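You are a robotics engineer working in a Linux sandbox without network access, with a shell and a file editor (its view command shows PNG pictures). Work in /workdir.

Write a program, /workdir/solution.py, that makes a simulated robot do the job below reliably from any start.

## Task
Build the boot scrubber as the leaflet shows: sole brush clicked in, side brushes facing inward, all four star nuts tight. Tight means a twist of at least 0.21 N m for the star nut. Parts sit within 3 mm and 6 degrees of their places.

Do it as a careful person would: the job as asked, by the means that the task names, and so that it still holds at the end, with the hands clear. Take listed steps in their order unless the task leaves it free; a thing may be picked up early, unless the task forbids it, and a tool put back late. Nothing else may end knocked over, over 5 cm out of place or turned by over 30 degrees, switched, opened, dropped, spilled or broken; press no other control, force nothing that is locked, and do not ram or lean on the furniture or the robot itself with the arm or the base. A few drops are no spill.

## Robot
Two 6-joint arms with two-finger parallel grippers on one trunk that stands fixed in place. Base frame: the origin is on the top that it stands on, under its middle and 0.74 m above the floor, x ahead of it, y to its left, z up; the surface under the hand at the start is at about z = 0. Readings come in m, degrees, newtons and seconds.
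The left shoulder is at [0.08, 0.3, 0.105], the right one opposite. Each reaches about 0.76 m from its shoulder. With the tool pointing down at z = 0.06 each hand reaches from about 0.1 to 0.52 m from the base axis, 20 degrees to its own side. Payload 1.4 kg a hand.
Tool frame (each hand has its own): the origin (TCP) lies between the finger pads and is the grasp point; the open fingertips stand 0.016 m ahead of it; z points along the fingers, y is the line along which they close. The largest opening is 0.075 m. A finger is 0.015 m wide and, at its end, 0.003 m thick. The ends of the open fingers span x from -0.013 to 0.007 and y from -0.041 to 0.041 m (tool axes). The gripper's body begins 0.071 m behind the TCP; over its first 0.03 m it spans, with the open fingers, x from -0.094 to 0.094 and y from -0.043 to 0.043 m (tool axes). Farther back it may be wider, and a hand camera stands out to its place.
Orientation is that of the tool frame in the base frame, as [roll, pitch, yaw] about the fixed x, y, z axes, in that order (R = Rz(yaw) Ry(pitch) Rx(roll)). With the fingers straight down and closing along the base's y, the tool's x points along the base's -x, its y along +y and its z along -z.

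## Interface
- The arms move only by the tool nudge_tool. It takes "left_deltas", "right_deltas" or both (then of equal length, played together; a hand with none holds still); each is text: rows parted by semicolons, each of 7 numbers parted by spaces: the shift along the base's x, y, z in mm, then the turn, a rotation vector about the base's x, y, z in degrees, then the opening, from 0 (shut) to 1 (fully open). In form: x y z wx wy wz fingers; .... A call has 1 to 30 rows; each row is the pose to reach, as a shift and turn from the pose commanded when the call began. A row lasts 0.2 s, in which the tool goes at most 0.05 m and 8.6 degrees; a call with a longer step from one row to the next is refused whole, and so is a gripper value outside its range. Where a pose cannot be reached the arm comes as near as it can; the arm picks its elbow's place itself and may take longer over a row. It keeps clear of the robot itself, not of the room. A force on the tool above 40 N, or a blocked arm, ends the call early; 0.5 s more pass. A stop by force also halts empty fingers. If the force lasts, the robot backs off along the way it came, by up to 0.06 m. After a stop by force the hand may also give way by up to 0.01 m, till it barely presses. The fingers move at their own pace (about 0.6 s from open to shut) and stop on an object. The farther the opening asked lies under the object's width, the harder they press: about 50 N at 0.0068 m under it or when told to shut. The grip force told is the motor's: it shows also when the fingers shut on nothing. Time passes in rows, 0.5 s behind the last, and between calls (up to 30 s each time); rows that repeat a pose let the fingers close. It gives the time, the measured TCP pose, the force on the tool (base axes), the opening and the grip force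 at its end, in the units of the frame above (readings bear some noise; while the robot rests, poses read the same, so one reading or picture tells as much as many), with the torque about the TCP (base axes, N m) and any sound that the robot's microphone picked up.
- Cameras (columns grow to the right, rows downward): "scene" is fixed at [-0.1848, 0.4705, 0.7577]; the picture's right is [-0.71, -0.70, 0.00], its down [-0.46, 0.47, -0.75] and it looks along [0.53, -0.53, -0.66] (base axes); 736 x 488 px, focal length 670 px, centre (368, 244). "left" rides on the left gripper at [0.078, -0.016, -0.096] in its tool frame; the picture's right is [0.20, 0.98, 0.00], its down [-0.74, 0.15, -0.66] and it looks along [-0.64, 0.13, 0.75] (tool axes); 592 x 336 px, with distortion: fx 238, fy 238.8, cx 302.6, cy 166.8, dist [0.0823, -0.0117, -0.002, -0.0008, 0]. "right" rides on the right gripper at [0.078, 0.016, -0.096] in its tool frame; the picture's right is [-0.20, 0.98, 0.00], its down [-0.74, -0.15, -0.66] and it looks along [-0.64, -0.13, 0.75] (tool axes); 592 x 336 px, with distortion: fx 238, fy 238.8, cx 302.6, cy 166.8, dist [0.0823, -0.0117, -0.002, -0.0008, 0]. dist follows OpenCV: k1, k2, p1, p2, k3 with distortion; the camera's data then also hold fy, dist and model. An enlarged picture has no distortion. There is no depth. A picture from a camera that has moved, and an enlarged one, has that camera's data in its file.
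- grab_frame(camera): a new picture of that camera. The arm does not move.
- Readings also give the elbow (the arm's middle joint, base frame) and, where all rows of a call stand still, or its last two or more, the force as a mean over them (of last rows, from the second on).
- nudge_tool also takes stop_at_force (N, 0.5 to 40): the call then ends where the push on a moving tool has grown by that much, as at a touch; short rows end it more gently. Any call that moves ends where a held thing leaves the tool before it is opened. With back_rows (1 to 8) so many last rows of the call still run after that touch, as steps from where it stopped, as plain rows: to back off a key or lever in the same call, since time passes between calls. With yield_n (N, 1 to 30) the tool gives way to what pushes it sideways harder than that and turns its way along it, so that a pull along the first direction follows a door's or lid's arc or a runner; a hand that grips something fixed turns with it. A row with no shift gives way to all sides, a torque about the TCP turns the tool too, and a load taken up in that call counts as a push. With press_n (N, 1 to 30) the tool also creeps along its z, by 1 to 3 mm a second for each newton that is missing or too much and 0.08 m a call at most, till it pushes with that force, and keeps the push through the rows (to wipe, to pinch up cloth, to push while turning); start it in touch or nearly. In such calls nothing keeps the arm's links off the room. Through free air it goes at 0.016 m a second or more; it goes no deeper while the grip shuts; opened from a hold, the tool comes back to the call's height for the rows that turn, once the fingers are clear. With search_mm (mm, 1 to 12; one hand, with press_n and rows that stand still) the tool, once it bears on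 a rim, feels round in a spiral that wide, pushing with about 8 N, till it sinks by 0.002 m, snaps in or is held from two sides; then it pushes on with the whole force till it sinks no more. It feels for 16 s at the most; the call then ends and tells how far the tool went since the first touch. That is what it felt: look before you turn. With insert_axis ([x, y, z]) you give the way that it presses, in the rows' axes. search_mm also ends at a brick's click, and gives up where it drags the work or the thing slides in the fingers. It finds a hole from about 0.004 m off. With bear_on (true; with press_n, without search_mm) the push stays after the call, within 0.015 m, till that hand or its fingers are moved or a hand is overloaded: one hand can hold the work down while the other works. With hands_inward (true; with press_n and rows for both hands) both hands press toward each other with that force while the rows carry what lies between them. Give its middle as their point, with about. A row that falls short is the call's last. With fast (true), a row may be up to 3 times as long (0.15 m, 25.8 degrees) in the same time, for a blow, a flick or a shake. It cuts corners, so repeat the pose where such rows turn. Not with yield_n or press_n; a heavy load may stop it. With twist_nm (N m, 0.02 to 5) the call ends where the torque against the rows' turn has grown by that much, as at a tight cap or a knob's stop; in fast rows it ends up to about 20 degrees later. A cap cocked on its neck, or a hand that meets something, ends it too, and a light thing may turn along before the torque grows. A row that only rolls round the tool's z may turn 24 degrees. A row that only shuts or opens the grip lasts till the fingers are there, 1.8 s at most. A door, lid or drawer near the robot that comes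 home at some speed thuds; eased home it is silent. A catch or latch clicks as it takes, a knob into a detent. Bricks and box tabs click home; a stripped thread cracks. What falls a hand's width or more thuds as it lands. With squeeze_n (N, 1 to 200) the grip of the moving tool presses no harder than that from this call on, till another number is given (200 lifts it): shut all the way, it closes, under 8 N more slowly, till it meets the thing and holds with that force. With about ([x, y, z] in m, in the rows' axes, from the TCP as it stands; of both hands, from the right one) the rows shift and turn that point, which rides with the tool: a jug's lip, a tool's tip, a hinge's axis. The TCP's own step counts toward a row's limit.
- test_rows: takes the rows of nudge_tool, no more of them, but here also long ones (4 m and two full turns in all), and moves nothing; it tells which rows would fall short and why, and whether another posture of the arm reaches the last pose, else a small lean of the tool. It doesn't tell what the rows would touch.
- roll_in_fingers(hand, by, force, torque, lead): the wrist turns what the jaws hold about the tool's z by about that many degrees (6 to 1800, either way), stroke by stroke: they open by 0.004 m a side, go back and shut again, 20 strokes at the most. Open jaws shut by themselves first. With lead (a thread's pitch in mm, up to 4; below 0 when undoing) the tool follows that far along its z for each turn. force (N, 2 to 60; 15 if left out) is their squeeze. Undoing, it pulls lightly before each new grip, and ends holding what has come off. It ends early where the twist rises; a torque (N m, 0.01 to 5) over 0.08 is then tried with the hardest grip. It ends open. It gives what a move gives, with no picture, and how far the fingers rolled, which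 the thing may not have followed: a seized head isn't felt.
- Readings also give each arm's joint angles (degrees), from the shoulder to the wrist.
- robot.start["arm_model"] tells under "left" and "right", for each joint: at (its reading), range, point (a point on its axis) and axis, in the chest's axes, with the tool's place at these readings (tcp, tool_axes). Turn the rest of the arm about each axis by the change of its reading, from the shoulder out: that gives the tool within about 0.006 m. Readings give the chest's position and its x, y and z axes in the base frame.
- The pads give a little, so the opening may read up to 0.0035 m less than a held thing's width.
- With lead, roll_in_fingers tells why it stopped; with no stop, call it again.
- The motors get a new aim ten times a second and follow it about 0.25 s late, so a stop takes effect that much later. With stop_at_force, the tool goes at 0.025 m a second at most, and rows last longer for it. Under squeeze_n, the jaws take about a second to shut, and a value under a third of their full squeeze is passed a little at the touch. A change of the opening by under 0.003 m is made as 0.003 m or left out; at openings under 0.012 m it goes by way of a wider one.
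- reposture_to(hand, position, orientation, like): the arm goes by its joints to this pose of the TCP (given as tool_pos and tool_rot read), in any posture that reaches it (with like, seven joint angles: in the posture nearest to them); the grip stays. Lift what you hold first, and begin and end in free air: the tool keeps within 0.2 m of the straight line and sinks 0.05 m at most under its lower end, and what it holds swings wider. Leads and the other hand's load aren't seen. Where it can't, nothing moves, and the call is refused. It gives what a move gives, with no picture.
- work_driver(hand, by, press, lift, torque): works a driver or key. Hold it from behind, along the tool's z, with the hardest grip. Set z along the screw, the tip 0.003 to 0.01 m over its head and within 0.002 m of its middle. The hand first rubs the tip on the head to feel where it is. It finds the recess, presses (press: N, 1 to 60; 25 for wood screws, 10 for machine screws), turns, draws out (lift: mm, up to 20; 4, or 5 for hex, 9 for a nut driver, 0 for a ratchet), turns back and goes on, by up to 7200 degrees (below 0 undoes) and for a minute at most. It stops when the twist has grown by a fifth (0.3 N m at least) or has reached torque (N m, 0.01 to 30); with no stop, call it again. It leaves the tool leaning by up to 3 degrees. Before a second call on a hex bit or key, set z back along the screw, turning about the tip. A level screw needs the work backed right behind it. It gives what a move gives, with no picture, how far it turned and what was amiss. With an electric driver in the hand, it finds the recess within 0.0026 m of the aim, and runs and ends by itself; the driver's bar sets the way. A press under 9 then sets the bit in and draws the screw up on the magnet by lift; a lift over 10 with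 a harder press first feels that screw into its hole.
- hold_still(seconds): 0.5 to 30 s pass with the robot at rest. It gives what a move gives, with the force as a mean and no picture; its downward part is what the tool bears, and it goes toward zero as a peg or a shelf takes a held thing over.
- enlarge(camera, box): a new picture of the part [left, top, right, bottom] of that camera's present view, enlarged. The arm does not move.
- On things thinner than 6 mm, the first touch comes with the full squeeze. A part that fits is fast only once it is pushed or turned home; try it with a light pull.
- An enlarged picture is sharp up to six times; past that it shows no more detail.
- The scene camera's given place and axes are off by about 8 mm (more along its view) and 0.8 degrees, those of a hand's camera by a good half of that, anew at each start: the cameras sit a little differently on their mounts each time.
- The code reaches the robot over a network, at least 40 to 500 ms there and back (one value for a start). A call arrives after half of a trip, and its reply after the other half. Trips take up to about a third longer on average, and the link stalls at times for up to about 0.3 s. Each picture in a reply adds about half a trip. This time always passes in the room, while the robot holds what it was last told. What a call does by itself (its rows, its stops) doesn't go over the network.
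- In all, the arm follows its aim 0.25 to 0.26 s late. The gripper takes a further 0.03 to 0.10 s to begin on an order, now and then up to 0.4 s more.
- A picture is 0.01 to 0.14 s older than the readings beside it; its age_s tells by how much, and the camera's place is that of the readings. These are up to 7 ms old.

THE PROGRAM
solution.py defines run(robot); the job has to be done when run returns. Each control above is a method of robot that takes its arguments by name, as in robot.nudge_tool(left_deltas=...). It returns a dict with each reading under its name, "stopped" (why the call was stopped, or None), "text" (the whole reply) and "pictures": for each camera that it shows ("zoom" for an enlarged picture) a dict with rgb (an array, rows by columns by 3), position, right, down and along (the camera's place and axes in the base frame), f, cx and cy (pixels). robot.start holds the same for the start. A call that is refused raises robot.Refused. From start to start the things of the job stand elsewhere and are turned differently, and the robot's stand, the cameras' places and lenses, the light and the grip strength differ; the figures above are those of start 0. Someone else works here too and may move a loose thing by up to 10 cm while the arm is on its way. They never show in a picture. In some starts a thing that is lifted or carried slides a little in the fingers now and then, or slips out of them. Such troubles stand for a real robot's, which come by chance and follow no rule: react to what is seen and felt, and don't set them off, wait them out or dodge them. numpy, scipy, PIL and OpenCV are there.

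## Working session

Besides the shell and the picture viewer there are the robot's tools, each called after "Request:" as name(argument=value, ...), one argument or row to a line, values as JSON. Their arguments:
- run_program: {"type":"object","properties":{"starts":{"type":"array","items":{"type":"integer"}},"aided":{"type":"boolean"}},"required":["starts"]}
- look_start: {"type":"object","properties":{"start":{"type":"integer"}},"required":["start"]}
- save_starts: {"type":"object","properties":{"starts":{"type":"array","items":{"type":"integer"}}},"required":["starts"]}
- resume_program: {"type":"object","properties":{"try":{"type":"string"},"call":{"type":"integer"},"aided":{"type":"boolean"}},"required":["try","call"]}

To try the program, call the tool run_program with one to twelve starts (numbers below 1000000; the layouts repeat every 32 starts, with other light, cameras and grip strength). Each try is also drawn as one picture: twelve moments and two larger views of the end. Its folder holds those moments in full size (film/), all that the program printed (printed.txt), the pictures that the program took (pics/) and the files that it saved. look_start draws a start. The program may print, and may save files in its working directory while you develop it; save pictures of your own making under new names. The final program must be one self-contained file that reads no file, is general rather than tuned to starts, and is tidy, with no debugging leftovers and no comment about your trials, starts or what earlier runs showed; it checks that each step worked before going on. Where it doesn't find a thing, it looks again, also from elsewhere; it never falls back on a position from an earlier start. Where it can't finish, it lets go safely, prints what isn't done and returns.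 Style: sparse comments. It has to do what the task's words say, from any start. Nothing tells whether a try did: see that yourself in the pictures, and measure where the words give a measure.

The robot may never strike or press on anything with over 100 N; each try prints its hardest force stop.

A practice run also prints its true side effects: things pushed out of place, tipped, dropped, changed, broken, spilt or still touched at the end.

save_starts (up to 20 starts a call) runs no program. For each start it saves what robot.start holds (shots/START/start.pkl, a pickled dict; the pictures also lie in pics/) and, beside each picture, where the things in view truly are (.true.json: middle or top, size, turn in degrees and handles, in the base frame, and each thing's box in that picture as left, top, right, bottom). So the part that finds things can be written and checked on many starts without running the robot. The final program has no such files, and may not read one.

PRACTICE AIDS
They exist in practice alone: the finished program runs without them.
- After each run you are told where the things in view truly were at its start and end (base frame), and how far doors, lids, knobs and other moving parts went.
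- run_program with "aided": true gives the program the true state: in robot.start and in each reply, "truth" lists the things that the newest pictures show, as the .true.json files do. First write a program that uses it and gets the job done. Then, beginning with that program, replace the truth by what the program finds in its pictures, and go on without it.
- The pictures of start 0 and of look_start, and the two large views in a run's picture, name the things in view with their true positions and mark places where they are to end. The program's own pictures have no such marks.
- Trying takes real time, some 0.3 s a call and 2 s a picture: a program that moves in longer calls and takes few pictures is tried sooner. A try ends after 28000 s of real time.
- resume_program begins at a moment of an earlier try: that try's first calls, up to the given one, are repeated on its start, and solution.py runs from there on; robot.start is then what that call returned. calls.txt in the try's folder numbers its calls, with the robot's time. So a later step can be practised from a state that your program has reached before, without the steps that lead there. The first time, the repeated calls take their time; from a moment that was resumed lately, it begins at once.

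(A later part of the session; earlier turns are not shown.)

```bash
cd /workdir && cat src/e_arm.py src/f_cell.py src/h_job.py
```

```text
# ---------------------------------------------------------------- moving an arm

STIFFNESS = np.array([80.0, 80, 80, 10, 10, 10])
FRICTION = np.radians([0.25, 0.55, 0.45, 0.45, 0.55, 0.3])
SHAKE = np.radians([0.6, 1, -1, 1, 1, 0.7])
OPEN = 0.075


class Failed(Exception):
    """A step did not work out."""


class Arm:
    """One arm. Its q are joint readings, its poses are true poses in the room."""

    def __init__(self, robot, hand, cal):
        self.robot, self.hand, self.cal = robot, hand, cal
        self.side = 1 if hand == "left" else -1
        self.held, self.in_hand, self.heard = None, None, []
        self.read(robot.start)
        self.resync()
        self.opening = min(self.width, OPEN)

    def read(self, reply):
        self.reply, self.reading = reply, read_pose(reply, self.hand)
        self.q = ik(self.hand, self.reading)
        self.width = reply[self.hand + "_gripper_width"]
        self.force = np.array(reply[self.hand + "_ft_force"])
        return reply

    def resync(self):
        """Takes the measured pose for the commanded one."""
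        self.aim = self.q.copy()
        self.sent = fk(self.hand, self.aim + self.lean_into(self.aim))

    def tool(self):
        return self.cal.tool(self.hand, self.q)

    def aimed(self):
        return self.cal.tool(self.hand, self.aim)

    def joints(self, T):
        q = self.cal.joints(self.hand, T)
        if margin(q) < -1:
            raise Failed("the %s arm can't reach there" % self.hand)
        return q

    def lean_into(self, q, force=(0, 0, 0), torque=(0, 0, 0), at=(0, 0, 0)):
        """How far past q to command, so as to bear the load and exert this force (at a point of the tool)."""
        T, points, axes = chain(self.hand, q)
        moment = np.cross(apply(T, at) - points, force) + torque
        if self.held is not None:
            middle = apply(T @ self.in_hand, self.held.shape.middle)
            moment = moment + np.cross(middle - points, UP * WEIGHT[self.held.kind])
        return (moment * axes).sum(1) / STIFFNESS

    def play(self, aims, extra=0.0, **options):
        """Runs through joint aims, one a row; extra is added to the commands."""
        poses = [self.sent]
        for q, more in zip(aims, np.broadcast_to(extra, (len(aims), 6))):
            A, B = poses[-1], fk(self.hand, np.clip(q + self.lean_into(q) + more, Q_LOW, Q_HIGH))
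            d, a = apart(A, B)
            n = int(max(d / 0.048, a / (8.3 * DEG))) + 1
            poses += [between(A, B, (k + 1) / n) for k in range(n)]
        for k in range(1, len(poses), 30):
            R, p = self.sent[:3, :3], self.sent[:3, 3]
            text = ";".join(" ".join("%.3f" % v for v in [*(T[:3, 3] - p) * 1000, *rotvec(T[:3, :3] @ R.T) / DEG, self.opening / OPEN])
                            for T in poses[k:k + 30])
            try:
                reply = self.read(self.robot.nudge_tool(**{self.hand + "_deltas": text}, **options))
            except self.robot.Refused as why:
                self.resync()
                raise Failed(str(why))
            self.sent = poses[k:k + 30][-1]
            self.heard += [reply["heard"]] if "heard" in reply else []
            if reply["stopped"]:
                self.resync()
                raise Failed(reply["stopped"])
        self.aim = np.array(aims[-1])

    def sweep(self, path):
        """Follows straight lines in joint space."""
        step = 0.03 if self.held else 0.04
        aims, q0 = [], self.aim
        for q1 in path:
            n = 1
            while True:
                leg = q0 + (q1 - q0) * np.linspace(0, 1, n + 1)[:, None]
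                poses = [fk(self.hand, q) for q in leg]
                longest = max(max(d / step, a / (7 * DEG)) for d, a in map(apart, poses, poses[1:]))
                if longest <= 1:
                    break
                n = int(n * longest) + 1
            aims += list(leg[1:])
            q0 = q1
        self.play([(self.aim + aims[0]) / 2] + aims + aims[-1:])

    def line(self, T, step):
        A = self.aimed()
        d, a = apart(A, T)
        n = int(max(d / step, a / (step * 5))) + 1
        return np.array([self.joints(between(A, T, u)) for u in np.linspace(0, 1, n + 1)[1:]])

    def glide(self, T, step=0.004, **options):
        """Goes straight to T, leading each joint by its friction."""
        aims = self.line(T, step)
        lead = FRICTION * np.tanh((aims[-1] - self.aim) / (0.4 * DEG))
        self.play([*aims, aims[-1], aims[-1]], [lead] * (len(aims) + 1) + [lead * 0.5], **options)

    def settle(self, T, within=0.0012):
        """Shakes the joints free of their friction, so that the tool comes to rest at T."""
        q = self.joints(T)
        size = np.r_[np.linspace(1.5, 0.4, 12) * (-1) ** np.arange(12), 0]
        for _ in range(3):
            lead = list(self.line(T, 0.012)) if np.abs(q - self.aim).max() > DEG else []
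            self.play(lead + [q] * 13, np.r_[np.zeros(len(lead)), size][:, None] * SHAKE)
            d, a = apart(self.tool(), T)
            if np.linalg.norm((self.tool() - T)[:3, 3] * [1, 1, 0.5]) < within and a < 0.5 * DEG:
                return
            trust = 1 if d > 0.003 else 0.5
            self.sent = fk(self.hand, ik(self.hand, self.sent) + trust * (self.q - q))

    def grip(self, opening, **options):
        self.opening = float(np.clip(opening, 0, OPEN))
        self.read(self.robot.nudge_tool(**{self.hand + "_deltas": "0 0 0 0 0 0 %.3f" % (self.opening / OPEN)}, **options))

    def balls(self, q, opening=None, held=True):
        """Balls (middles, radii) that cover the arm and what it holds."""
        T, points, _ = chain(self.hand, self.cal.true_joints(self.hand, q))
        shift = self.cal.errors(self.hand)[6:9]
        half = (self.width if opening is None else opening) / 2
        finger = FINGER_BALLS + [0, half, 0, 0]
        local = [finger, finger * [1, -1, 1, 1], PALM_BALLS, [[0.078, -0.016 * self.side, -0.096, 0.021]]]
        if held and self.held is not None:
            own = BALLS[self.held.kind]
            local.append(np.c_[apply(self.in_hand, own[:, :3]), own[:, 3]])
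        local = np.vstack(local)
        u = np.linspace(0, 1, 6)[:, None]
        links = np.vstack([points[3] + (points[2] - points[3]) * u, points[2] + (points[1] - points[2]) * u[1:4]])
        return np.vstack([apply(T, local[:, :3]), links]) + shift, np.r_[local[:, 3], [0.045] * 9]

    def shapes(self, T):
        """The gripper's solids with the tool at T."""
        return [(PALM, T)] + [(FINGERS[s], T @ pose(None, [0, s * self.width / 2, 0])) for s in (-1, 1)]


# ---------------------------------------------------------------- the work cell

class Cell:
    """What is known of the room, with looking and free moves."""

    def __init__(self, robot):
        self.robot = robot
        self.cal = Calibration(robot.start)
        self.arms = {h: Arm(robot, h, self.cal) for h in HANDS}
        self.gains = {name: grey_balance(pic["rgb"]) for name, pic in robot.start["pictures"].items()}
        self.lens = {name: View(pic, self.gains[name]) for name, pic in robot.start["pictures"].items()}
        self.frame, self.things = Thing("frame", np.eye(4)), []
        self.rng = np.random.default_rng(1)

    def other(self, arm):
        return self.arms[HANDS[arm.hand == "left"]]

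    def standing(self, skip=()):
        held = [arm.held for arm in self.arms.values()]
        return [t for t in [self.frame] + self.things if t not in held and t not in skip]

    def clearance(self, arm, q, opening=None, held=True, skip=(), more=(), within=0.02):
        P, r = arm.balls(q, opening, held)
        least = min(within, (P[:, 2] - r).min(), FIXTURES.gap(P[:-3], r[:-3], within))
        low, high = (P - r[:, None]).min(0) - within, (P + r[:, None]).max(0) + within
        for t in [*self.standing(skip), *more]:
            middle = t.middle()
            if np.linalg.norm(middle - np.clip(middle, low, high)) < np.linalg.norm(t.shape.high - t.shape.middle):
                least = min(least, t.shape.gap(apply(inv(t.T), P), r, within))
        return least

    def arm_gap(self, arm, q):
        other = self.other(arm)
        (P, r), (Q, s) = arm.balls(q), other.balls(other.aim)
        P, r, Q, s = P[r > 0.009], r[r > 0.009], Q[s > 0.009], s[s > 0.009]
        return (np.linalg.norm(P[:, None] - Q, axis=2) - r[:, None] - s).min() - 0.03

    def hub(self, arm, heading, roll, radius=0.3, height=0.21):
        """Joints for a drawn-in pose above everything on the table."""
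        p = BASE[arm.hand] * [1, 1, 0] + rz(heading) @ [radius, 0, height]
        q = ik(arm.hand, pose(tool_down(heading, (0.3 + 2 * (height - 0.15) + max(radius - 0.35, 0) * 1.5)), p))
        return np.r_[q[:5], roll]

    def raised(self, arm, q, by):
        T = shifted(arm.cal.tool(arm.hand, q), UP * by)
        for lean in (0, 0.15, 0.3, 0.45, 0.6):
            up = arm.cal.joints(arm.hand, pose(rz(q[0]) @ ry(-lean) @ rz(-q[0]) @ T[:3, :3], T[:3, 3]))
            if margin(up) > 1:
                return up
        return q

    def route(self, arm, goal, room):
        ends = [(fk(arm.hand, q), min(self.clearance(arm, q, within=room), self.arm_gap(arm, q))) for q in (arm.aim, goal)]
        known = {}

        def free(a, b):
            key = (a.tobytes(), b.tobytes())
            if key not in known:
                n = int(np.abs(b - a) @ [0.5, 0.45, 0.4, 0.25, 0.2, 0.1] / 0.02) + 2
                known[key] = all(clear(a + (b - a) * u) for u in self.rng.permutation(n)[:, None] / n + 1 / n)
            return known[key]

        def clear(q):
            T = fk(arm.hand, q)
            need = min(room, *(gap - 0.002 + 0.12 * apart(T, E)[0] for E, gap in ends))
            return self.clearance(arm, q, within=room) >= need and self.arm_gap(arm, q) >= need

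        def vias(q):
            return [q] + [self.raised(arm, q, by) for by in (0.04, 0.08, 0.14)]

        paths = [[a, b, goal] for a in vias(arm.aim) for b in vias(goal)]
        for size in ((0.38, 0.2), (0.3, 0.21), (0.3, 0.28)):
            hubs = [self.hub(arm, q[0], q[5], *size) for q in (arm.aim, goal)]
            paths += [[a, *hubs, b, goal] for a in vias(arm.aim) for b in vias(goal)]
        paths.sort(key=lambda path: np.abs(np.diff([arm.aim] + path, axis=0)).max(1).sum())
        for path in paths:
            legs = [(a, b) for a, b in zip([arm.aim] + path, path) if np.abs(a - b).max() > 1e-9]
            if all(free(a, b) for a, b in legs):
                return [b for _, b in legs]
        return None

    def travel(self, arm, goal, room=0.018):
        """Moves through free air to joints or to a tool pose."""
        goal = arm.joints(goal) if goal.ndim == 2 else goal
        path = self.route(arm, goal, room)
        if path is None and not self.parked(self.other(arm)):
            self.park(self.other(arm))
            path = self.route(arm, goal, room)
        if path is None:
            path = self.route(arm, goal, room / 3)
        if path is None:
            raise Failed("no free way for the %s arm" % arm.hand)
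        if path:
            arm.sweep(path)

    def rest(self, arm):
        return self.hub(arm, arm.side * 1.15, 0, 0.24, 0.22)

    def parked(self, arm):
        return np.abs(arm.aim - self.rest(arm)).max() < 0.02

    def park(self, arm):
        path = self.route(arm, self.rest(arm), 0.018) or self.route(arm, self.rest(arm), 0.006)
        if path:
            arm.sweep(path)

    def look(self, name, around=None):
        """A picture with the calibrated pose; enlarged so as to show the given points, if any."""
        arm, lens = self.arms.get(name), self.lens[name]
        lens.T = self.cal.camera(name, arm and arm.q)[0]
        if around is None:
            reply = self.robot.grab_frame(camera=name)
        else:
            uv = np.clip(lens.project(around), 0, lens.size)
            size = np.full(2, min(max(np.ptp(uv, axis=0) / lens.size), 1)).clip(1 / 6) * lens.size
            low = np.clip((uv.min(0) + uv.max(0) - size) / 2, 0, lens.size - size)
            reply = self.robot.enlarge(camera=name, box=[int(v) for v in (*low, *(low + size))])
        view = View(next(iter(reply["pictures"].values())), self.gains[name])
        view.name, view.q = name, None
        if arm:
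            view.q = arm.q + PLAY * np.tanh((ik(name, arm.sent) - arm.lean_into(arm.aim) - arm.q) / 0.004)
        self.place_view(view)
        return view

    def place_view(self, view):
        view.T = self.cal.camera(view.name, view.q)[0]
        if view.name in HANDS:
            view.tool = self.cal.tool(view.name, view.q)
            view.hides = self.arms[view.name].shapes(view.tool)

    def in_the_way(self, view, but):
        hides = [(t.shape, t.T) for t in self.standing([but]) if t.kind != "wall"]
        arm = self.arms.get(view.name)
        if arm and arm.held not in (None, but):
            hides.append((arm.held.shape, view.tool @ arm.in_hand))
        return hides

    def sight_frame(self, view, need=0.4):
        """Fits the frame in a view and learns from it; gives its pose as this view has it, or None."""
        cov = self.cal.spread(view.name, view.q)
        sd = np.sqrt(np.diag(cov))
        start = np.clip(2.5 * (sd[:3].max() + 0.12 * sd[3:].max()), 0.004, 0.035)
        reaches = [r for r in (0.035, 0.025, 0.018, 0.012, 0.008, 0.005, 0.003) if r < start * 1.3] + [0.002, 0.001, 0.001]
        fit = Fit([view], self.frame.shape, self.cal.frame(), cov, reaches, self.in_the_way(view, self.frame))
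        if fit.support < need:
            return None
        M = inv(view.T) @ fit.T
        measured = fit.T @ twist(np.linalg.solve(fit.info + 25 * np.eye(6), np.linalg.solve(cov, fit.x)))
        self.cal.add(view.name, view.q, inv(view.T) @ measured, fit.info)
        self.frame.T = self.cal.frame()
        self.place_view(view)
        return view.T @ M

    def sight_fingers(self, arm):
        return self.cal.sight_fingers(arm.hand, [View(self.robot.start["pictures"][arm.hand], self.gains[arm.hand]), self.look(arm.hand)])

    def viewpoints(self, arm, count):
        """Joint poses from which the hand's camera shows the frame."""
        middle, out = apply(self.frame.T, [0, 0, 0.02]), []
        for _ in range(6000):
            heading = np.arctan2(*(middle - BASE[arm.hand])[1::-1]) + self.rng.uniform(-0.7, 0.7)
            q = self.hub(arm, heading, self.rng.uniform(-1.8, 1.8), self.rng.uniform(0.2, 0.48), self.rng.uniform(0.17, 0.23))
            q[3:5] += self.rng.uniform(-0.4, 0.4, 2)
            if margin(q) < 3:
                continue
            T = self.cal.tool(arm.hand, q)
            d = apply(inv(T @ self.cal.eye(arm.hand)), middle)
            if T[2, 3] > 0.17 and d[2] > 0.15 and abs(d[0] / d[2]) < 0.5 and -0.45 < d[1] / d[2] < -0.1:
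                if self.clearance(arm, q, within=0.05) > 0.04 and self.arm_gap(arm, q) > 0.03:
                    out.append(q)
                    if len(out) == count:
                        break
        return out

    def calibrate(self, arm, wanted=7):
        poses, good = self.viewpoints(arm, 60), 0
        for _ in range(min(wanted + 5, len(poses))):
            def gain(q):
                M, J, noise = self.cal.frame_in_view(arm.hand, q)
                blur = np.diag([0.001] * 3 + [0.006] * 3) ** 2 * np.linalg.norm(M[:3, 3]) ** 2 + noise
                worth = np.linalg.slogdet(np.eye(6) + np.linalg.solve(blur, J @ self.cal.cov @ J.T))[1]
                return worth - 0.8 * np.abs(q - arm.aim).max()
            q = poses.pop(int(np.argmax([gain(q) for q in poses])))
            self.travel(arm, q, 0.018 if good > 2 else 0.035)
            good += self.sight_frame(self.look(arm.hand)) is not None
            if good == wanted:
                return
        if good < 3:
            raise Failed("the %s hand's camera doesn't find the frame" % arm.hand)


# ---------------------------------------------------------------- picking and fitting

HOVER = 0.06
ABOVE = 0.012
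SMALL = ("sleeve", "nut")


class Job(Cell):
    def openings(self, kind):
        return [min(WIDTH[kind] + extra, OPEN) for extra in (0.024, 0.016, 0.01)]

    def hover(self, kind, G):
        return G @ pose(None, [0 if kind in SMALL else 0.025, 0, -HOVER])

    def rate(self, arm, poses, kind, opening, skip=(), more=()):
        """The cost of passing through these tool poses, by joint margins and clearance."""
        qs = [self.cal.joints(arm.hand, T) for T in poses]
        spare = min(map(margin, qs))
        if spare < 1.5:
            return np.inf
        room = min(self.clearance(arm, q, opening, False, skip, more, 0.012) for q in qs)
        return np.inf if room < 0.001 else 8 / spare + 0.004 / room

    def rate_pick(self, arm, kind, G, skip=(), more=()):
        """The cost of taking a part at tool pose G, and the opening for it."""
        if margin(self.cal.joints(arm.hand, shifted(G, UP * 0.03))) < 1:
            return np.inf, 0
        best = np.inf, 0
        for k, opening in enumerate(self.openings(kind)):
            cost = self.rate(arm, [G, backed(G, 0.02), backed(G, 0.045), self.hover(kind, G)], kind, opening, skip, more) + 0.7 * k
            best = min(best, (cost, opening))
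            if cost < 2:
                break
        return best

    def rate_seat(self, arm, kind, G, skip):
        poses = [shifted(G, UP * (ENTRY[kind] + ABOVE)), shifted(G, UP * ENTRY[kind] / 2), G, backed(G, 0.03)]
        return self.rate(arm, poses, kind, WIDTH[kind] + 0.01, skip)

    def free_seats(self, kind):
        taken = [t.seat for t in self.things if t.kind == kind]
        return [k for k in range(len(SEATS[kind])) if k not in taken]

    def best_seat(self, arm, thing, grip):
        """The cheapest (cost, seat, the part's pose on the frame) for a part held this way."""
        return min(((self.rate_seat(arm, thing.kind, self.frame.T @ SEATS[thing.kind][k] @ S @ grip, [thing]), k, SEATS[thing.kind][k] @ S)
                    for k in self.free_seats(thing.kind) for S in ALIKE[thing.kind]), key=lambda o: o[0])

    def ways_to_pick(self, thing):
        """(cost, arm, the turn of the part, grip, opening), cheapest first."""
        ways = []
        for arm in self.arms.values():
            for grip, cost in GRIPS[thing.kind]:
                rated = [(*self.rate_pick(arm, thing.kind, thing.T @ S @ grip), S) for S in ALIKE[thing.kind]]
                more, opening, S = min(rated, key=lambda o: o[0])
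                if more < np.inf:
                    ways.append((cost + more, arm, S, grip, opening))
        return sorted(ways, key=lambda way: way[0])

    def plan(self, thing):
        best = None
        for cost, arm, S, grip, opening in self.ways_to_pick(thing):
            if best is None or cost + 0.5 < best[0]:
                total = cost + self.best_seat(arm, thing, grip)[0]
                if total < (best[0] if best else np.inf):
                    best = total, arm, S, grip, opening
        return best

    def sight_thing(self, arm, thing, doubt=0.008):
        shape = thing.shape
        small = thing.kind in ("sleeve", "nut")
        around = thing.middle() + np.vstack([np.eye(3), -np.eye(3)]) * 0.04 if small else None
        view = self.look(arm.hand, around)
        spread = [doubt, doubt, 0.0015, 0.005, 0.005, 0.3 if thing.kind == "nut" else 0.05]
        hides = self.in_the_way(view, thing)
        starts = [np.r_[np.zeros(5), a] for a in ((0, 0.3, -0.3) if thing.kind == "nut" else (0,))]
        fit = max((Fit([view], shape, thing.T, spread, reaches, hides, x) for x in starts
                   for reaches in ([0.012, 0.008, 0.005, 0.003, 0.002, 0.001, 0.001], [0.005, 0.003, 0.002, 0.001, 0.001])),
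                  key=lambda f: f.support)
        return fit

    def sight_held(self, arm, view):
        """Finds how the part sits in the fingers; it may have slid between the pads."""
        A = adjoint(inv(arm.grasped))
        spread = A @ np.diag([0.005, 0.0004, 0.006, 0.005, 0.04, 0.005]) ** 2 @ A.T
        args = [view], arm.held.shape, view.tool @ arm.grasped, spread, [0.004, 0.003, 0.002, 0.001, 0.001]
        fit = Fit(*args, start=untwist(inv(arm.grasped) @ arm.in_hand))
        if fit.support < arm.sure - 0.06:
            slides = [A @ [x, 0, z, 0, turn, 0] for x in (-0.005, 0, 0.005) for z in (-0.005, 0, 0.005, 0.01, 0.015) for turn in (-0.08, 0, 0.08)]
            other = best_fit(slides, *args)
            fit = other if other.support > fit.support + 0.03 else fit
            arm.sure = fit.support
        arm.in_hand = inv(view.tool) @ fit.T
        return fit

    def pick(self, thing, arm, S, grip, opening):
        self.park(self.other(arm))
        thing.T = thing.T @ S
        self.travel(arm, self.hover(thing.kind, thing.T @ grip))
        arm.grip(opening)
        fit = self.sight_thing(arm, thing)
        if fit.support < 0.3:
            raise Failed("the %s isn't where it was" % thing.kind)
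        thing.T = fit.T if thing.kind != "sleeve" else fit.T @ pose(rz(-fit.x[5]))
        G = thing.T @ grip
        arm.settle(backed(G, 0.045))
        arm.glide(G)
        arm.grip(0)
        if abs(arm.width - WIDTH[thing.kind]) > 0.006:
            raise Failed("the %s isn't between the fingers" % thing.kind)
        arm.held, arm.in_hand = thing, inv(arm.tool()) @ thing.T
        arm.in_hand[1, 3] = inv(grip)[1, 3]
        arm.grasped, arm.sure = arm.in_hand.copy(), 1.0
        arm.glide(shifted(arm.aimed(), UP * 0.028))

    def line_up(self, arm, place):
        """Brings the held part to rest just above its way in; gives the frame as the hand sees it."""
        thing, F = arm.held, self.frame.T
        above = shifted(place, UP * (ENTRY[thing.kind] + ABOVE))
        self.travel(arm, F @ above @ inv(arm.in_hand))
        for _ in range(4):
            arm.settle(F @ above @ inv(arm.in_hand))
            view = self.look(arm.hand)
            seen = self.sight_frame(view, 0.3)
            F = F if seen is None else seen
            small = thing.kind in ("sleeve", "nut")
            if small:
                view = self.look(arm.hand, apply(view.tool @ arm.in_hand, thing.shape.middle) + np.vstack([np.eye(3), -np.eye(3)]) * 0.035)
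            self.sight_held(arm, view)
            if small:
                arm.in_hand = arm.in_hand @ pose(rz(-yaw_of(inv(F @ above) @ view.tool @ arm.in_hand)))
            d, a = apart(F @ above, view.tool @ arm.in_hand)
            if d < 0.0012 and a < 0.5 * DEG:
                break
        return F

    def let_go(self, arm, T):
        thing = arm.held
        arm.grip(WIDTH[thing.kind] + 0.012)
        thing.T, arm.held = T, None
        arm.glide(backed(arm.aimed(), 0.035), 0.008)
```

```bash
cd /workdir && cat dev/hooks.py dev/y1.py dev/y3.py dev/y4.py dev/lib.py dev/offline.py dev/state.sh dev/layouts.py
```

```text
# ======== dev only
import pickle, time, os, builtins
np.set_printoptions(precision=2,suppress=True,linewidth=200)
_out=open('out.txt','w');_t=[0];_c=[0];_k=[0];os.makedirs('o',exist_ok=True)
def print(*a,**k): builtins.print('%d|%d'%(_c[0],_t[0]),*a,file=_out,flush=True)
class Logged:
    def __init__(s,r): s.r=r;s.start=r.start;s.Refused=r.Refused;s.truth=r.start.get('truth');s.last=r.start
    def __getattr__(s,name):
        def f(**k):
            r=getattr(s.r,name)(**k);_c[0]+=1;_t[0]=r.get('time_s',_t[0]);s.last=r
            if 'truth' in r: s.truth=r['truth']
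            for a in r:
                if 'reach' in a or 'sound' in a or 'hear' in a: print('   !',a,r[a])
            if r.get('stopped'): print('   ! stopped',r['stopped'])
            return r
        return f
def v6(T): x=untwist(T);return np.r_[x[:3]*1000,x[3:]/DEG]
def overlay(view,items,tag):
    sc=1.5;im=cv2.resize(view.rgb[:,:,::-1],None,fx=sc,fy=sc,interpolation=cv2.INTER_CUBIC)
    for shape,T,hides in items:
        e=edge_profiles(view,shape,T,3,hides)
        for u in ([] if e is None else e['uv']):
            u=np.round((u+.5)*sc-.5).astype(int);im[u[1],u[0]]=(0,0,255);im[u[1],u[0]+1]=(0,255,255)
    _k[0]+=1;name='o/%03d_%s.jpg'%(_c[0],tag.replace(' ',''));cv2.imwrite(name,im,[1,88])
def wrapm(cls,name,after):
    f=getattr(cls,name)
    def g(s,*a,**k):
        t=time.process_time();r=f(s,*a,**k);after(s,r,time.process_time()-t,*a,**k);return r
    setattr(cls,name,g)
_fits=[]
wrapm(Fit,'__init__',lambda s,r,dt,*a,**k:_fits.append(s) or (len(_fits)>50 and _fits.pop(0)))
def _sf(s,r,dt,view,*a,**k):
    f=_fits[-1];print(' frame',view.name,'sup %.2f'%f.support,f.count,'x',np.r_[f.x[:3]*1000,f.x[3:]/DEG],'sd',np.sqrt(np.diag(f.cov))[:3]*1000,'' if r is not None else 'REJECTED')
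    overlay(view,[(s.frame.shape,r if r is not None else f.T,s.in_the_way(view,s.frame))],'frame')
wrapm(Cell,'sight_frame',_sf)
_views=[]
wrapm(Cell,'look',lambda s,r,dt,*a,**k:_views.append(r) or (len(_views)>5 and _views.pop(0)))
def _st(s,f,dt,arm,thing,*a,**k):
    print(' thing',thing.kind,'sup %.2f'%f.support,f.count,'x',np.r_[f.x[:3]*1000,f.x[3:]/DEG],'sd',np.sqrt(np.diag(f.cov))[:3]*1000);overlay(_views[-1],[(thing.shape,f.T,s.in_the_way(_views[-1],thing))],thing.kind)
wrapm(Job,'sight_thing',_st)
def _sh(s,f,dt,arm,view,*a,**k):
    print(' held sup %.2f'%f.support,f.count,'x',np.r_[f.x[:3]*1000,f.x[3:]/DEG],'sd',np.sqrt(np.diag(f.cov))*np.r_[[1000]*3,[57]*3]);overlay(view,[(arm.held.shape,f.T,())],'held')
wrapm(Job,'sight_held',_sh)
def show(arm,tag=''):
    print(' ',tag,arm.hand,'at',arm.tool()[:3,3]*1000,'err',(arm.tool()[:3,3]-arm.aimed()[:3,3])*1000,'dq',(arm.q-arm.aim)/DEG,'F',arm.force,'M',arm.reply[arm.hand+'_ft_torque'],'w %.1f'%(arm.width*1000))
for _n in('settle','glide','grip'): wrapm(Arm,_n,lambda s,r,dt,*a,_n=_n,**k:show(s,_n))
wrapm(Job,'plan',lambda s,r,dt,t:print('plan',t.kind,t.middle()*1000,r and (round(r[0],1),r[1].hand,'lean %.0f'%(np.arcsin(-r[3][2,0])/DEG),r[4]),'cpu %.1f'%dt))
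wrapm(Cell,'route',lambda s,r,dt,*a:(r is None or dt>1) and print('  route',r and len(r),'cpu %.1f'%dt))
wrapm(Cell,'calibrate',lambda s,r,dt,arm,*a:print('cal',arm.hand,s.cal.errors(arm.hand)*np.r_[[57.3]*6,[1000]*6,[57.3]*5],'frame',s.cal.x[:3]*[1000,1000,57.3],'cpu %.1f'%dt))
NAMES={'scrubber frame':'frame','spacer sleeve':'sleeve','star nut':'nut','slotted stand':'stand','long peg board':'board'}
def from_truth(job):
    job.robot.grab_frame(camera='scene');job.things=[]
    for t in job.robot.truth:
        kind=NAMES.get(t['name'],t['name']);T=pose(rz(t['yaw']*DEG),[*t['centre'][:2],t['foot_top_z'][0]])
        if kind=='frame': job.frame.T=T;job.cal.loosen(0,T)
        elif kind=='leaflet': job.things+=[Thing(kind,T@mm(0,-96.5,0)),Thing('wall',T@mm(0,100,0))]
        elif kind in SHAPES: job.things.append(Thing(kind,T))
def tell(job,name):
    job.robot.grab_frame(camera='scene');tr=job.robot.truth
    f=[t for t in tr if t['name']=='scrubber frame'][0];F=pose(rz(job.cal.x[2]),[*f['centre'][:2],0])
    print('TRUTH frame',f['centre'],f['yaw'],[(apply(inv(F),t['centre'])*1000,t['yaw']-f['yaw'],t['tilt'],t['foot_top_z']) for t in tr if NAMES.get(t['name'],t['name'])==name and np.linalg.norm(apply(inv(F),t['centre'])[:2])<.16])
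wrapm(Cell,'sight_fingers',lambda s,f,dt,arm:print('fingers',arm.hand,'sup %.2f'%f.support,v6(f.T)))
ARMKEYS='aim sent opening in_hand grasped sure'.split()
def dump(job):
    d=dict(cal=job.cal.__dict__,frame=job.frame.T,things=[{k:v for k,v in t.__dict__.items() if k!='shape'} for t in job.things],gains=job.gains,
      arms={h:dict({k:getattr(a,k,None) for k in ARMKEYS},held=a.held and job.things.index(a.held)) for h,a in job.arms.items()})
    pickle.dump(d,open('state_%d.pkl'%_c[0],'wb'))
def restore(robot,blob):
    import base64,zlib
    d=pickle.loads(zlib.decompress(base64.b64decode(blob)))
    start=dict(robot.hold_still(seconds=.5));start['pictures']={c:robot.grab_frame(camera=c)['pictures'][c] for c in('scene','left','right')}
    robot.start=start;job=Job(robot);job.cal.__dict__.update(d['cal']);job.frame.T=d['frame'];job.gains=d['gains']
    for t in d['things']: job.things.append(Thing(t['kind'],t['T']));job.things[-1].__dict__.update(t)
    for h,a in job.arms.items(): a.__dict__.update(d['arms'][h]);a.held=None if a.held is None else job.things[a.held]
    return job
def run(robot):
    import traceback
    robot=Logged(robot)
    try:
        if 'BLOB' in globals(): resumed(restore(robot,BLOB))
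        else: work(Job(robot))
    except Exception: print(traceback.format_exc())
def push(arm,T,force,rows=8):
    q=arm.joints(T)
    arm.play([q]*(rows+2),[arm.lean_into(q,-UP*(force-4*max(0,1-(k+1)/rows)*(force>0))) for k in range(rows+2)]);show(arm,'push %g'%force)
def wiggle(arm,T,r0,r1,n=18,turn=0):
    a=np.arange(n)*np.pi/3
    Ts=[shifted(T,r*np.array([np.cos(b),np.sin(b),0])) for b,r in zip(a,np.linspace(r0,r1,n))]+[T]
    arm.play([arm.joints(X) for X in Ts]);show(arm,'wiggle')
def work(job):
    from_truth(job)
    for arm in job.arms.values(): job.park(arm);job.sight_fingers(arm)
    from_truth(job)
    job.sight_frame(job.look('scene'));job.sight_frame(job.look('scene',apply(job.frame.T,job.frame.shape.corners)*1.0))
    for arm in job.arms.values(): job.calibrate(arm);job.park(arm)
    for kind in('sole brush','scraper bar','sleeve','side brush'):
      for thing in [t for t in job.things if t.kind==kind]:
        plan=job.plan(thing)
        if plan is None: continue
        _,arm,S,grip,opening=plan
        job.pick(thing,arm,S,grip,opening)
        _,k,place=job.best_seat(arm,thing,inv(arm.in_hand))
        for attempt in range(4):
            F=job.line_up(arm,place);G=F@place@inv(arm.in_hand);e=ENTRY[kind]
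            low=shifted(G,UP*(e-.010 if e>.01 else -.004))
            arm.glide(low,.002)
            job.look(arm.hand);depth=e-(arm.tool()[2,3]-G[2,3]);print('ENTER',kind,attempt,'depth %.1f'%(depth*1000))
            if kind=='sole brush': break
            for r in((.001,.004),(.004,.007)):
                if depth>.0055: break
                wiggle(arm,low,*r);depth=e-(arm.tool()[2,3]-G[2,3]);print('WIGGLE',kind,attempt,'depth %.1f'%(depth*1000))
            if depth>.0055: break
            arm.glide(shifted(G,UP*(e+ABOVE)))
        else: raise Failed('no entry')
        if e>.01:
            for u in (.5,0):
                arm.glide(shifted(G,UP*e*u))
        for f in((5,10,14,18,22,26) if kind=='sole brush' else (5,)):
            push(arm,G,f,3)
            if arm.heard: break
        arm.heard=[]
        push(arm,G,0,3)
        job.let_go(arm,job.frame.T@place);thing.seat=k
        job.look(arm.hand);tell(job,kind);job.cal.loosen(.0005);dump(job)
def turn_rows(arm,at,psis,z=0,force=0,**o):
    aims=np.array([arm.joints(shifted(at(p),UP*zz)) for p,zz in zip(psis,np.broadcast_to(z,len(psis)))])
    v=np.diff(np.vstack([arm.aim,aims]),axis=0)
    extra=np.array([FRICTION*np.tanh(d/(.3*DEG))+arm.lean_into(q,-UP*force) for q,d in zip(aims,v)])
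    arm.play(aims,extra,**o)
def span(job,arm,at,opening):
    ok=[]
    for k in range(36):
        T=at(k*10*DEG);q=job.cal.joints(arm.hand,shifted(T,UP*.02));q0=job.cal.joints(arm.hand,T)
        ok.append(min(margin(q),margin(q0))>3 and job.clearance(arm,q0,opening,False)>.002)
    best=(0,0)
    for k in range(36):
        n=0
        while n<36 and ok[(k+n)%36]: n+=1
        best=max(best,(n-1,k))
    return best[0]*10*DEG,best[1]*10*DEG
def nut_truth(job):
    job.robot.grab_frame(camera='right');print('TRUTH',[(t['centre'],t['yaw'],t['tilt'],t['foot_top_z'],[ (k,v) for k,v in t.items() if k not in('name','centre','yaw','tilt','foot_top_z','box','size')]) for t in job.robot.truth if t['name']=='star nut' and t['centre'][2]>.05])
def resumed(job):
    arm=job.arms['right'];thing=arm.held;F=job.frame.T
    k=int(np.argmin([(job.frame.T@S)[1,3] for S in SEATS['nut']]));seat=SEATS['nut'][k]
    H=inv(arm.in_hand);at=lambda p:F@seat@pose(rz(p))@H
    L,a=200*DEG,220*DEG;height=lambda:(arm.tool()[2,3]-at(0)[2,3])*1000;z=.0088;arm.held=None
    for stroke in range(16):
        arm.grip(.044)
        turn_rows(arm,at,np.r_[np.linspace(a,a+L,27),a+L,a+L],z);arm.grip(0);nut_truth(job);dump(job)
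        if z>.0025:
            turn_rows(arm,at,np.r_[np.linspace(a+L,a,27),a,a],z);show(arm,'turn');print('h %.1f'%height());z-=.0007
        else:
          for p in np.arange(a+L,a+5*DEG,-10*DEG):
            turn_rows(arm,at,p-np.r_[3,6,10,10]*DEG,z);lag=yaw_of(arm.tool()@inv(arm.aimed()))/DEG
            print('psi %.0f lag %.1f Mz %.2f h %.1f w %.1f'%(p/DEG-10,lag,arm.reply['right_ft_torque'][2],height(),arm.width*1000),arm.force)
          z=max(z-.0007,.001)
def work(job):
    job.frame.T=mm(2000,0,0)
    for arm in job.arms.values(): job.park(arm)
    arm=job.arms['left'];out=[];rng=np.random.default_rng(0)
    def probe(qs,tag):
        R,p=arm.sent[:3,:3],arm.sent[:3,3]
        Ts=[fk('left',q) for q in qs]
        text=";".join(" ".join("%.3f"%v for v in [*(T[:3,3]-p)*1000,*rotvec(T[:3,:3]@R.T)/DEG,1]) for T in Ts)
        try: r=job.robot.r.test_rows(left_deltas=text)
        except Exception as e: print(e);return
        out.append((tag,np.array(qs),r['text']));pickle.dump(out,open('probe.pkl','wb'))
    job.travel(arm,job.hub(arm,0,0,.32,.15))
    for k in range(150):
        lean=rng.uniform(-25,45)*DEG;z=rng.choice([.018,.03,.06,.1,.14]);head=rng.uniform(-115,115)*DEG
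        qs=[ik('left',pose(tool_down(head,lean),[.06+r,.3,z])) for r in np.linspace(.3,.1,26)]
        qs=[q for q in qs if margin(q)>1]
        if len(qs)>5: probe(qs,'base')
    job.travel(arm,job.hub(arm,-1.2,0,.3,.15))
    for k in range(80):
        lean=rng.uniform(-10,45)*DEG;z=rng.choice([.02,.03,.06,.12,.18]);head=rng.uniform(-100,100)*DEG;r=rng.uniform(.22,.45)
        qs=[ik('left',pose(tool_down(a+head,lean),BASE['left']*[1,1,0]+rz(a)@[r,0,z])) for a in np.linspace(-1.1,-1.9,28)]
        qs=[q for q in qs if margin(q)>1]
        if len(qs)>5: probe(qs,'pole')
import json,glob,pickle,os,sys,time
for _f in sorted(glob.glob('/workdir/src/*.py')): exec(compile(open(_f).read(),_f,'exec'))
np.set_printoptions(precision=2,suppress=True,linewidth=200)
def v6(T): x=untwist(T);return np.r_[x[:3]*1000,x[3:]/DEG]
def loadpic(f):
    p=json.load(open(f[:-4]+'.json'));p['rgb']=cv2.imread(f)[:,:,::-1].copy();return p
def start_of(n): return pickle.load(open(f'/workdir/shots/{n}/start.pkl','rb'))
def truth_of(n): return json.load(open(f'/workdir/shots/{n%32}/pics/000_scene.true.json'))['things']
def draw(view,items,scale=1.5,im=None,colour=(0,0,255)):
    if im is None: im=cv2.resize(view.rgb[:,:,::-1],None,fx=scale,fy=scale,interpolation=cv2.INTER_CUBIC)
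    for shape,T,*h in items:
        e=edge_profiles(view,shape,T,3,h[0] if h else ())
        for u in ([] if e is None else e['uv']):
            u=np.round((u+.5)*scale-.5).astype(int);im[u[1]:u[1]+2,u[0]:u[0]+2]=colour
    return im
def save(name,ims,cols):
    ims=list(ims);h=max(x.shape[0] for x in ims);w=max(x.shape[1] for x in ims)
    ims=[np.pad(x,((0,h-x.shape[0]),(0,w-x.shape[1]),(0,0))) for x in ims]
    while len(ims)%cols: ims.append(np.zeros_like(ims[0]))
    cv2.imwrite(f'/workdir/dev/v/{name}.png',np.vstack([np.hstack(ims[i:i+cols]) for i in range(0,len(ims),cols)]))
def pics_by_call(run):
    calls=[l.split() for l in open(f'/workdir/runs/{run}/calls.txt')]
    calls=[int(c[0]) for c in calls if len(c)>3 and c[3] in('grab_frame','enlarge')]
    files=[f for f in sorted(glob.glob(f'/workdir/runs/{run}/pics/*.png'),key=lambda f:int(os.path.basename(f).split('_')[0])) if not os.path.basename(f).startswith('000')]
    assert len(calls)==len(files),(len(calls),len(files));return dict(zip(calls,files))
def gains_of(run): return {h:grey_balance(loadpic(f'/workdir/runs/{run}/pics/000_{h}.png')['rgb']) for h in('left','right','scene')}
def label(im,t): cv2.putText(im,t,(4,16),0,.55,(0,0,0),3);cv2.putText(im,t,(4,16),0,.55,(0,255,255),1);return im
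import pickle,sys,os
os.chdir('/tmp');exec(open('/workdir/solution.py').read())
def print(*a,**k): builtins.print(*a)
class Fake:
    Refused=KeyError
    def __init__(s,n):
        import json
        s.start=pickle.load(open(f'/workdir/shots/{n}/start.pkl','rb'));s.truth=json.load(open(f'/workdir/shots/{n}/pics/000_scene.true.json'))['things']
    def grab_frame(s,**k): pass
if __name__=='__main__':
  for n in map(int,sys.argv[1:]):
    job=Job(Fake(n));from_truth(job);print('=====',n)
    for arm in job.arms.values():
        print('park',len(job.route(arm,job.rest(arm),.018) or []),job.rest(arm)/DEG);arm.aim=job.rest(arm)
    for arm in job.arms.values(): t=time.time();print(len(job.viewpoints(arm,60)),time.time()-t)
    for kind in GRIPS:
        for t in job.things:
            if t.kind==kind:
                p=job.plan(t)
                if p: _,t.seat,place=job.best_seat(p[1],t,p[3]);t.T=job.frame.T@place
#!/bin/bash
# dev/state.sh run call -> dev/blob.py
python3 -c "import zlib,base64;print('BLOB=%r'%base64.b64encode(zlib.compress(open('/workdir/runs/$1/state_$2.pkl','rb').read())))" > /workdir/dev/blob.py
import json,numpy as np,cv2,pickle
def things(s):
    return json.load(open(f'/workdir/shots/{s}/pics/000_scene.true.json'))['things']
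if __name__=='__main__':
  tiles=[]
  for s in range(32):
    im=np.full((250,400,3),255,np.uint8)
    def P(x,y): return (int(200-y*320),int(235-x*320))
    for t in things(s):
        c=np.array(t['centre'][:2]);a=np.radians(t['yaw']);R=np.array([[np.cos(a),-np.sin(a)],[np.sin(a),np.cos(a)]])
        h=np.array(t['size'][:2])/2
        col={'scrubber frame':(0,120,0),'side brush':(0,120,220),'scraper bar':(120,120,120),'spacer sleeve':(255,0,0),'sole brush':(0,0,0),'star nut':(0,0,255)}.get(t['name'],(150,200,200))
        if t['name'] in('spacer sleeve','star nut'):
            cv2.circle(im,P(*c),int(h[0]*320),col,-1 if t['tilt']<5 else 1)
            if t['tilt']>5 or t['foot_top_z'][0]>0.003: cv2.circle(im,P(*c),9,col,1)
        else:
            pts=np.array([P(*(c+R@(h*k))) for k in ([1,1],[1,-1],[-1,-1],[-1,1])])
            cv2.polylines(im,[pts],True,col,1)
            cv2.line(im,P(*c),P(*(c+R@np.array([h[0],0]))),col,1)
    for y in(.3,-.3): cv2.circle(im,P(.06,y),10,(0,0,0),1)
    cv2.putText(im,str(s),(5,15),0,.5,(0,0,0))
    cv2.rectangle(im,(0,0),(399,249),(0,0,0))
    tiles.append(im)
  for k in range(2):
    cv2.imwrite(f'/workdir/dev/v/lay{k}.png',np.vstack([np.hstack(tiles[k*16+i*4:k*16+i*4+4]) for i in range(4)]))
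  for k in range(2):
    T=[cv2.resize(pickle.load(open(f'/workdir/shots/{s}/start.pkl','rb'))['pictures']['scene']['rgb'][:,:,::-1],(460,305),interpolation=cv2.INTER_AREA) for s in range(k*16,k*16+16)]
    cv2.imwrite(f'/workdir/dev/v/sc{k}.png',np.vstack([np.hstack(T[i*4:i*4+4]) for i in range(4)]))
  for s in range(32):
    T=things(s)
    print(s,len(T),[(t['name'],t['centre'],t['tilt']) for t in T if (t['tilt']>3 or (t['foot_top_z'][0]>0.002 and t['name']!='scraper bar'))])
  import collections
  print(collections.Counter((t['name'],tuple(t['size'])) for s in range(32) for t in things(s)))
```

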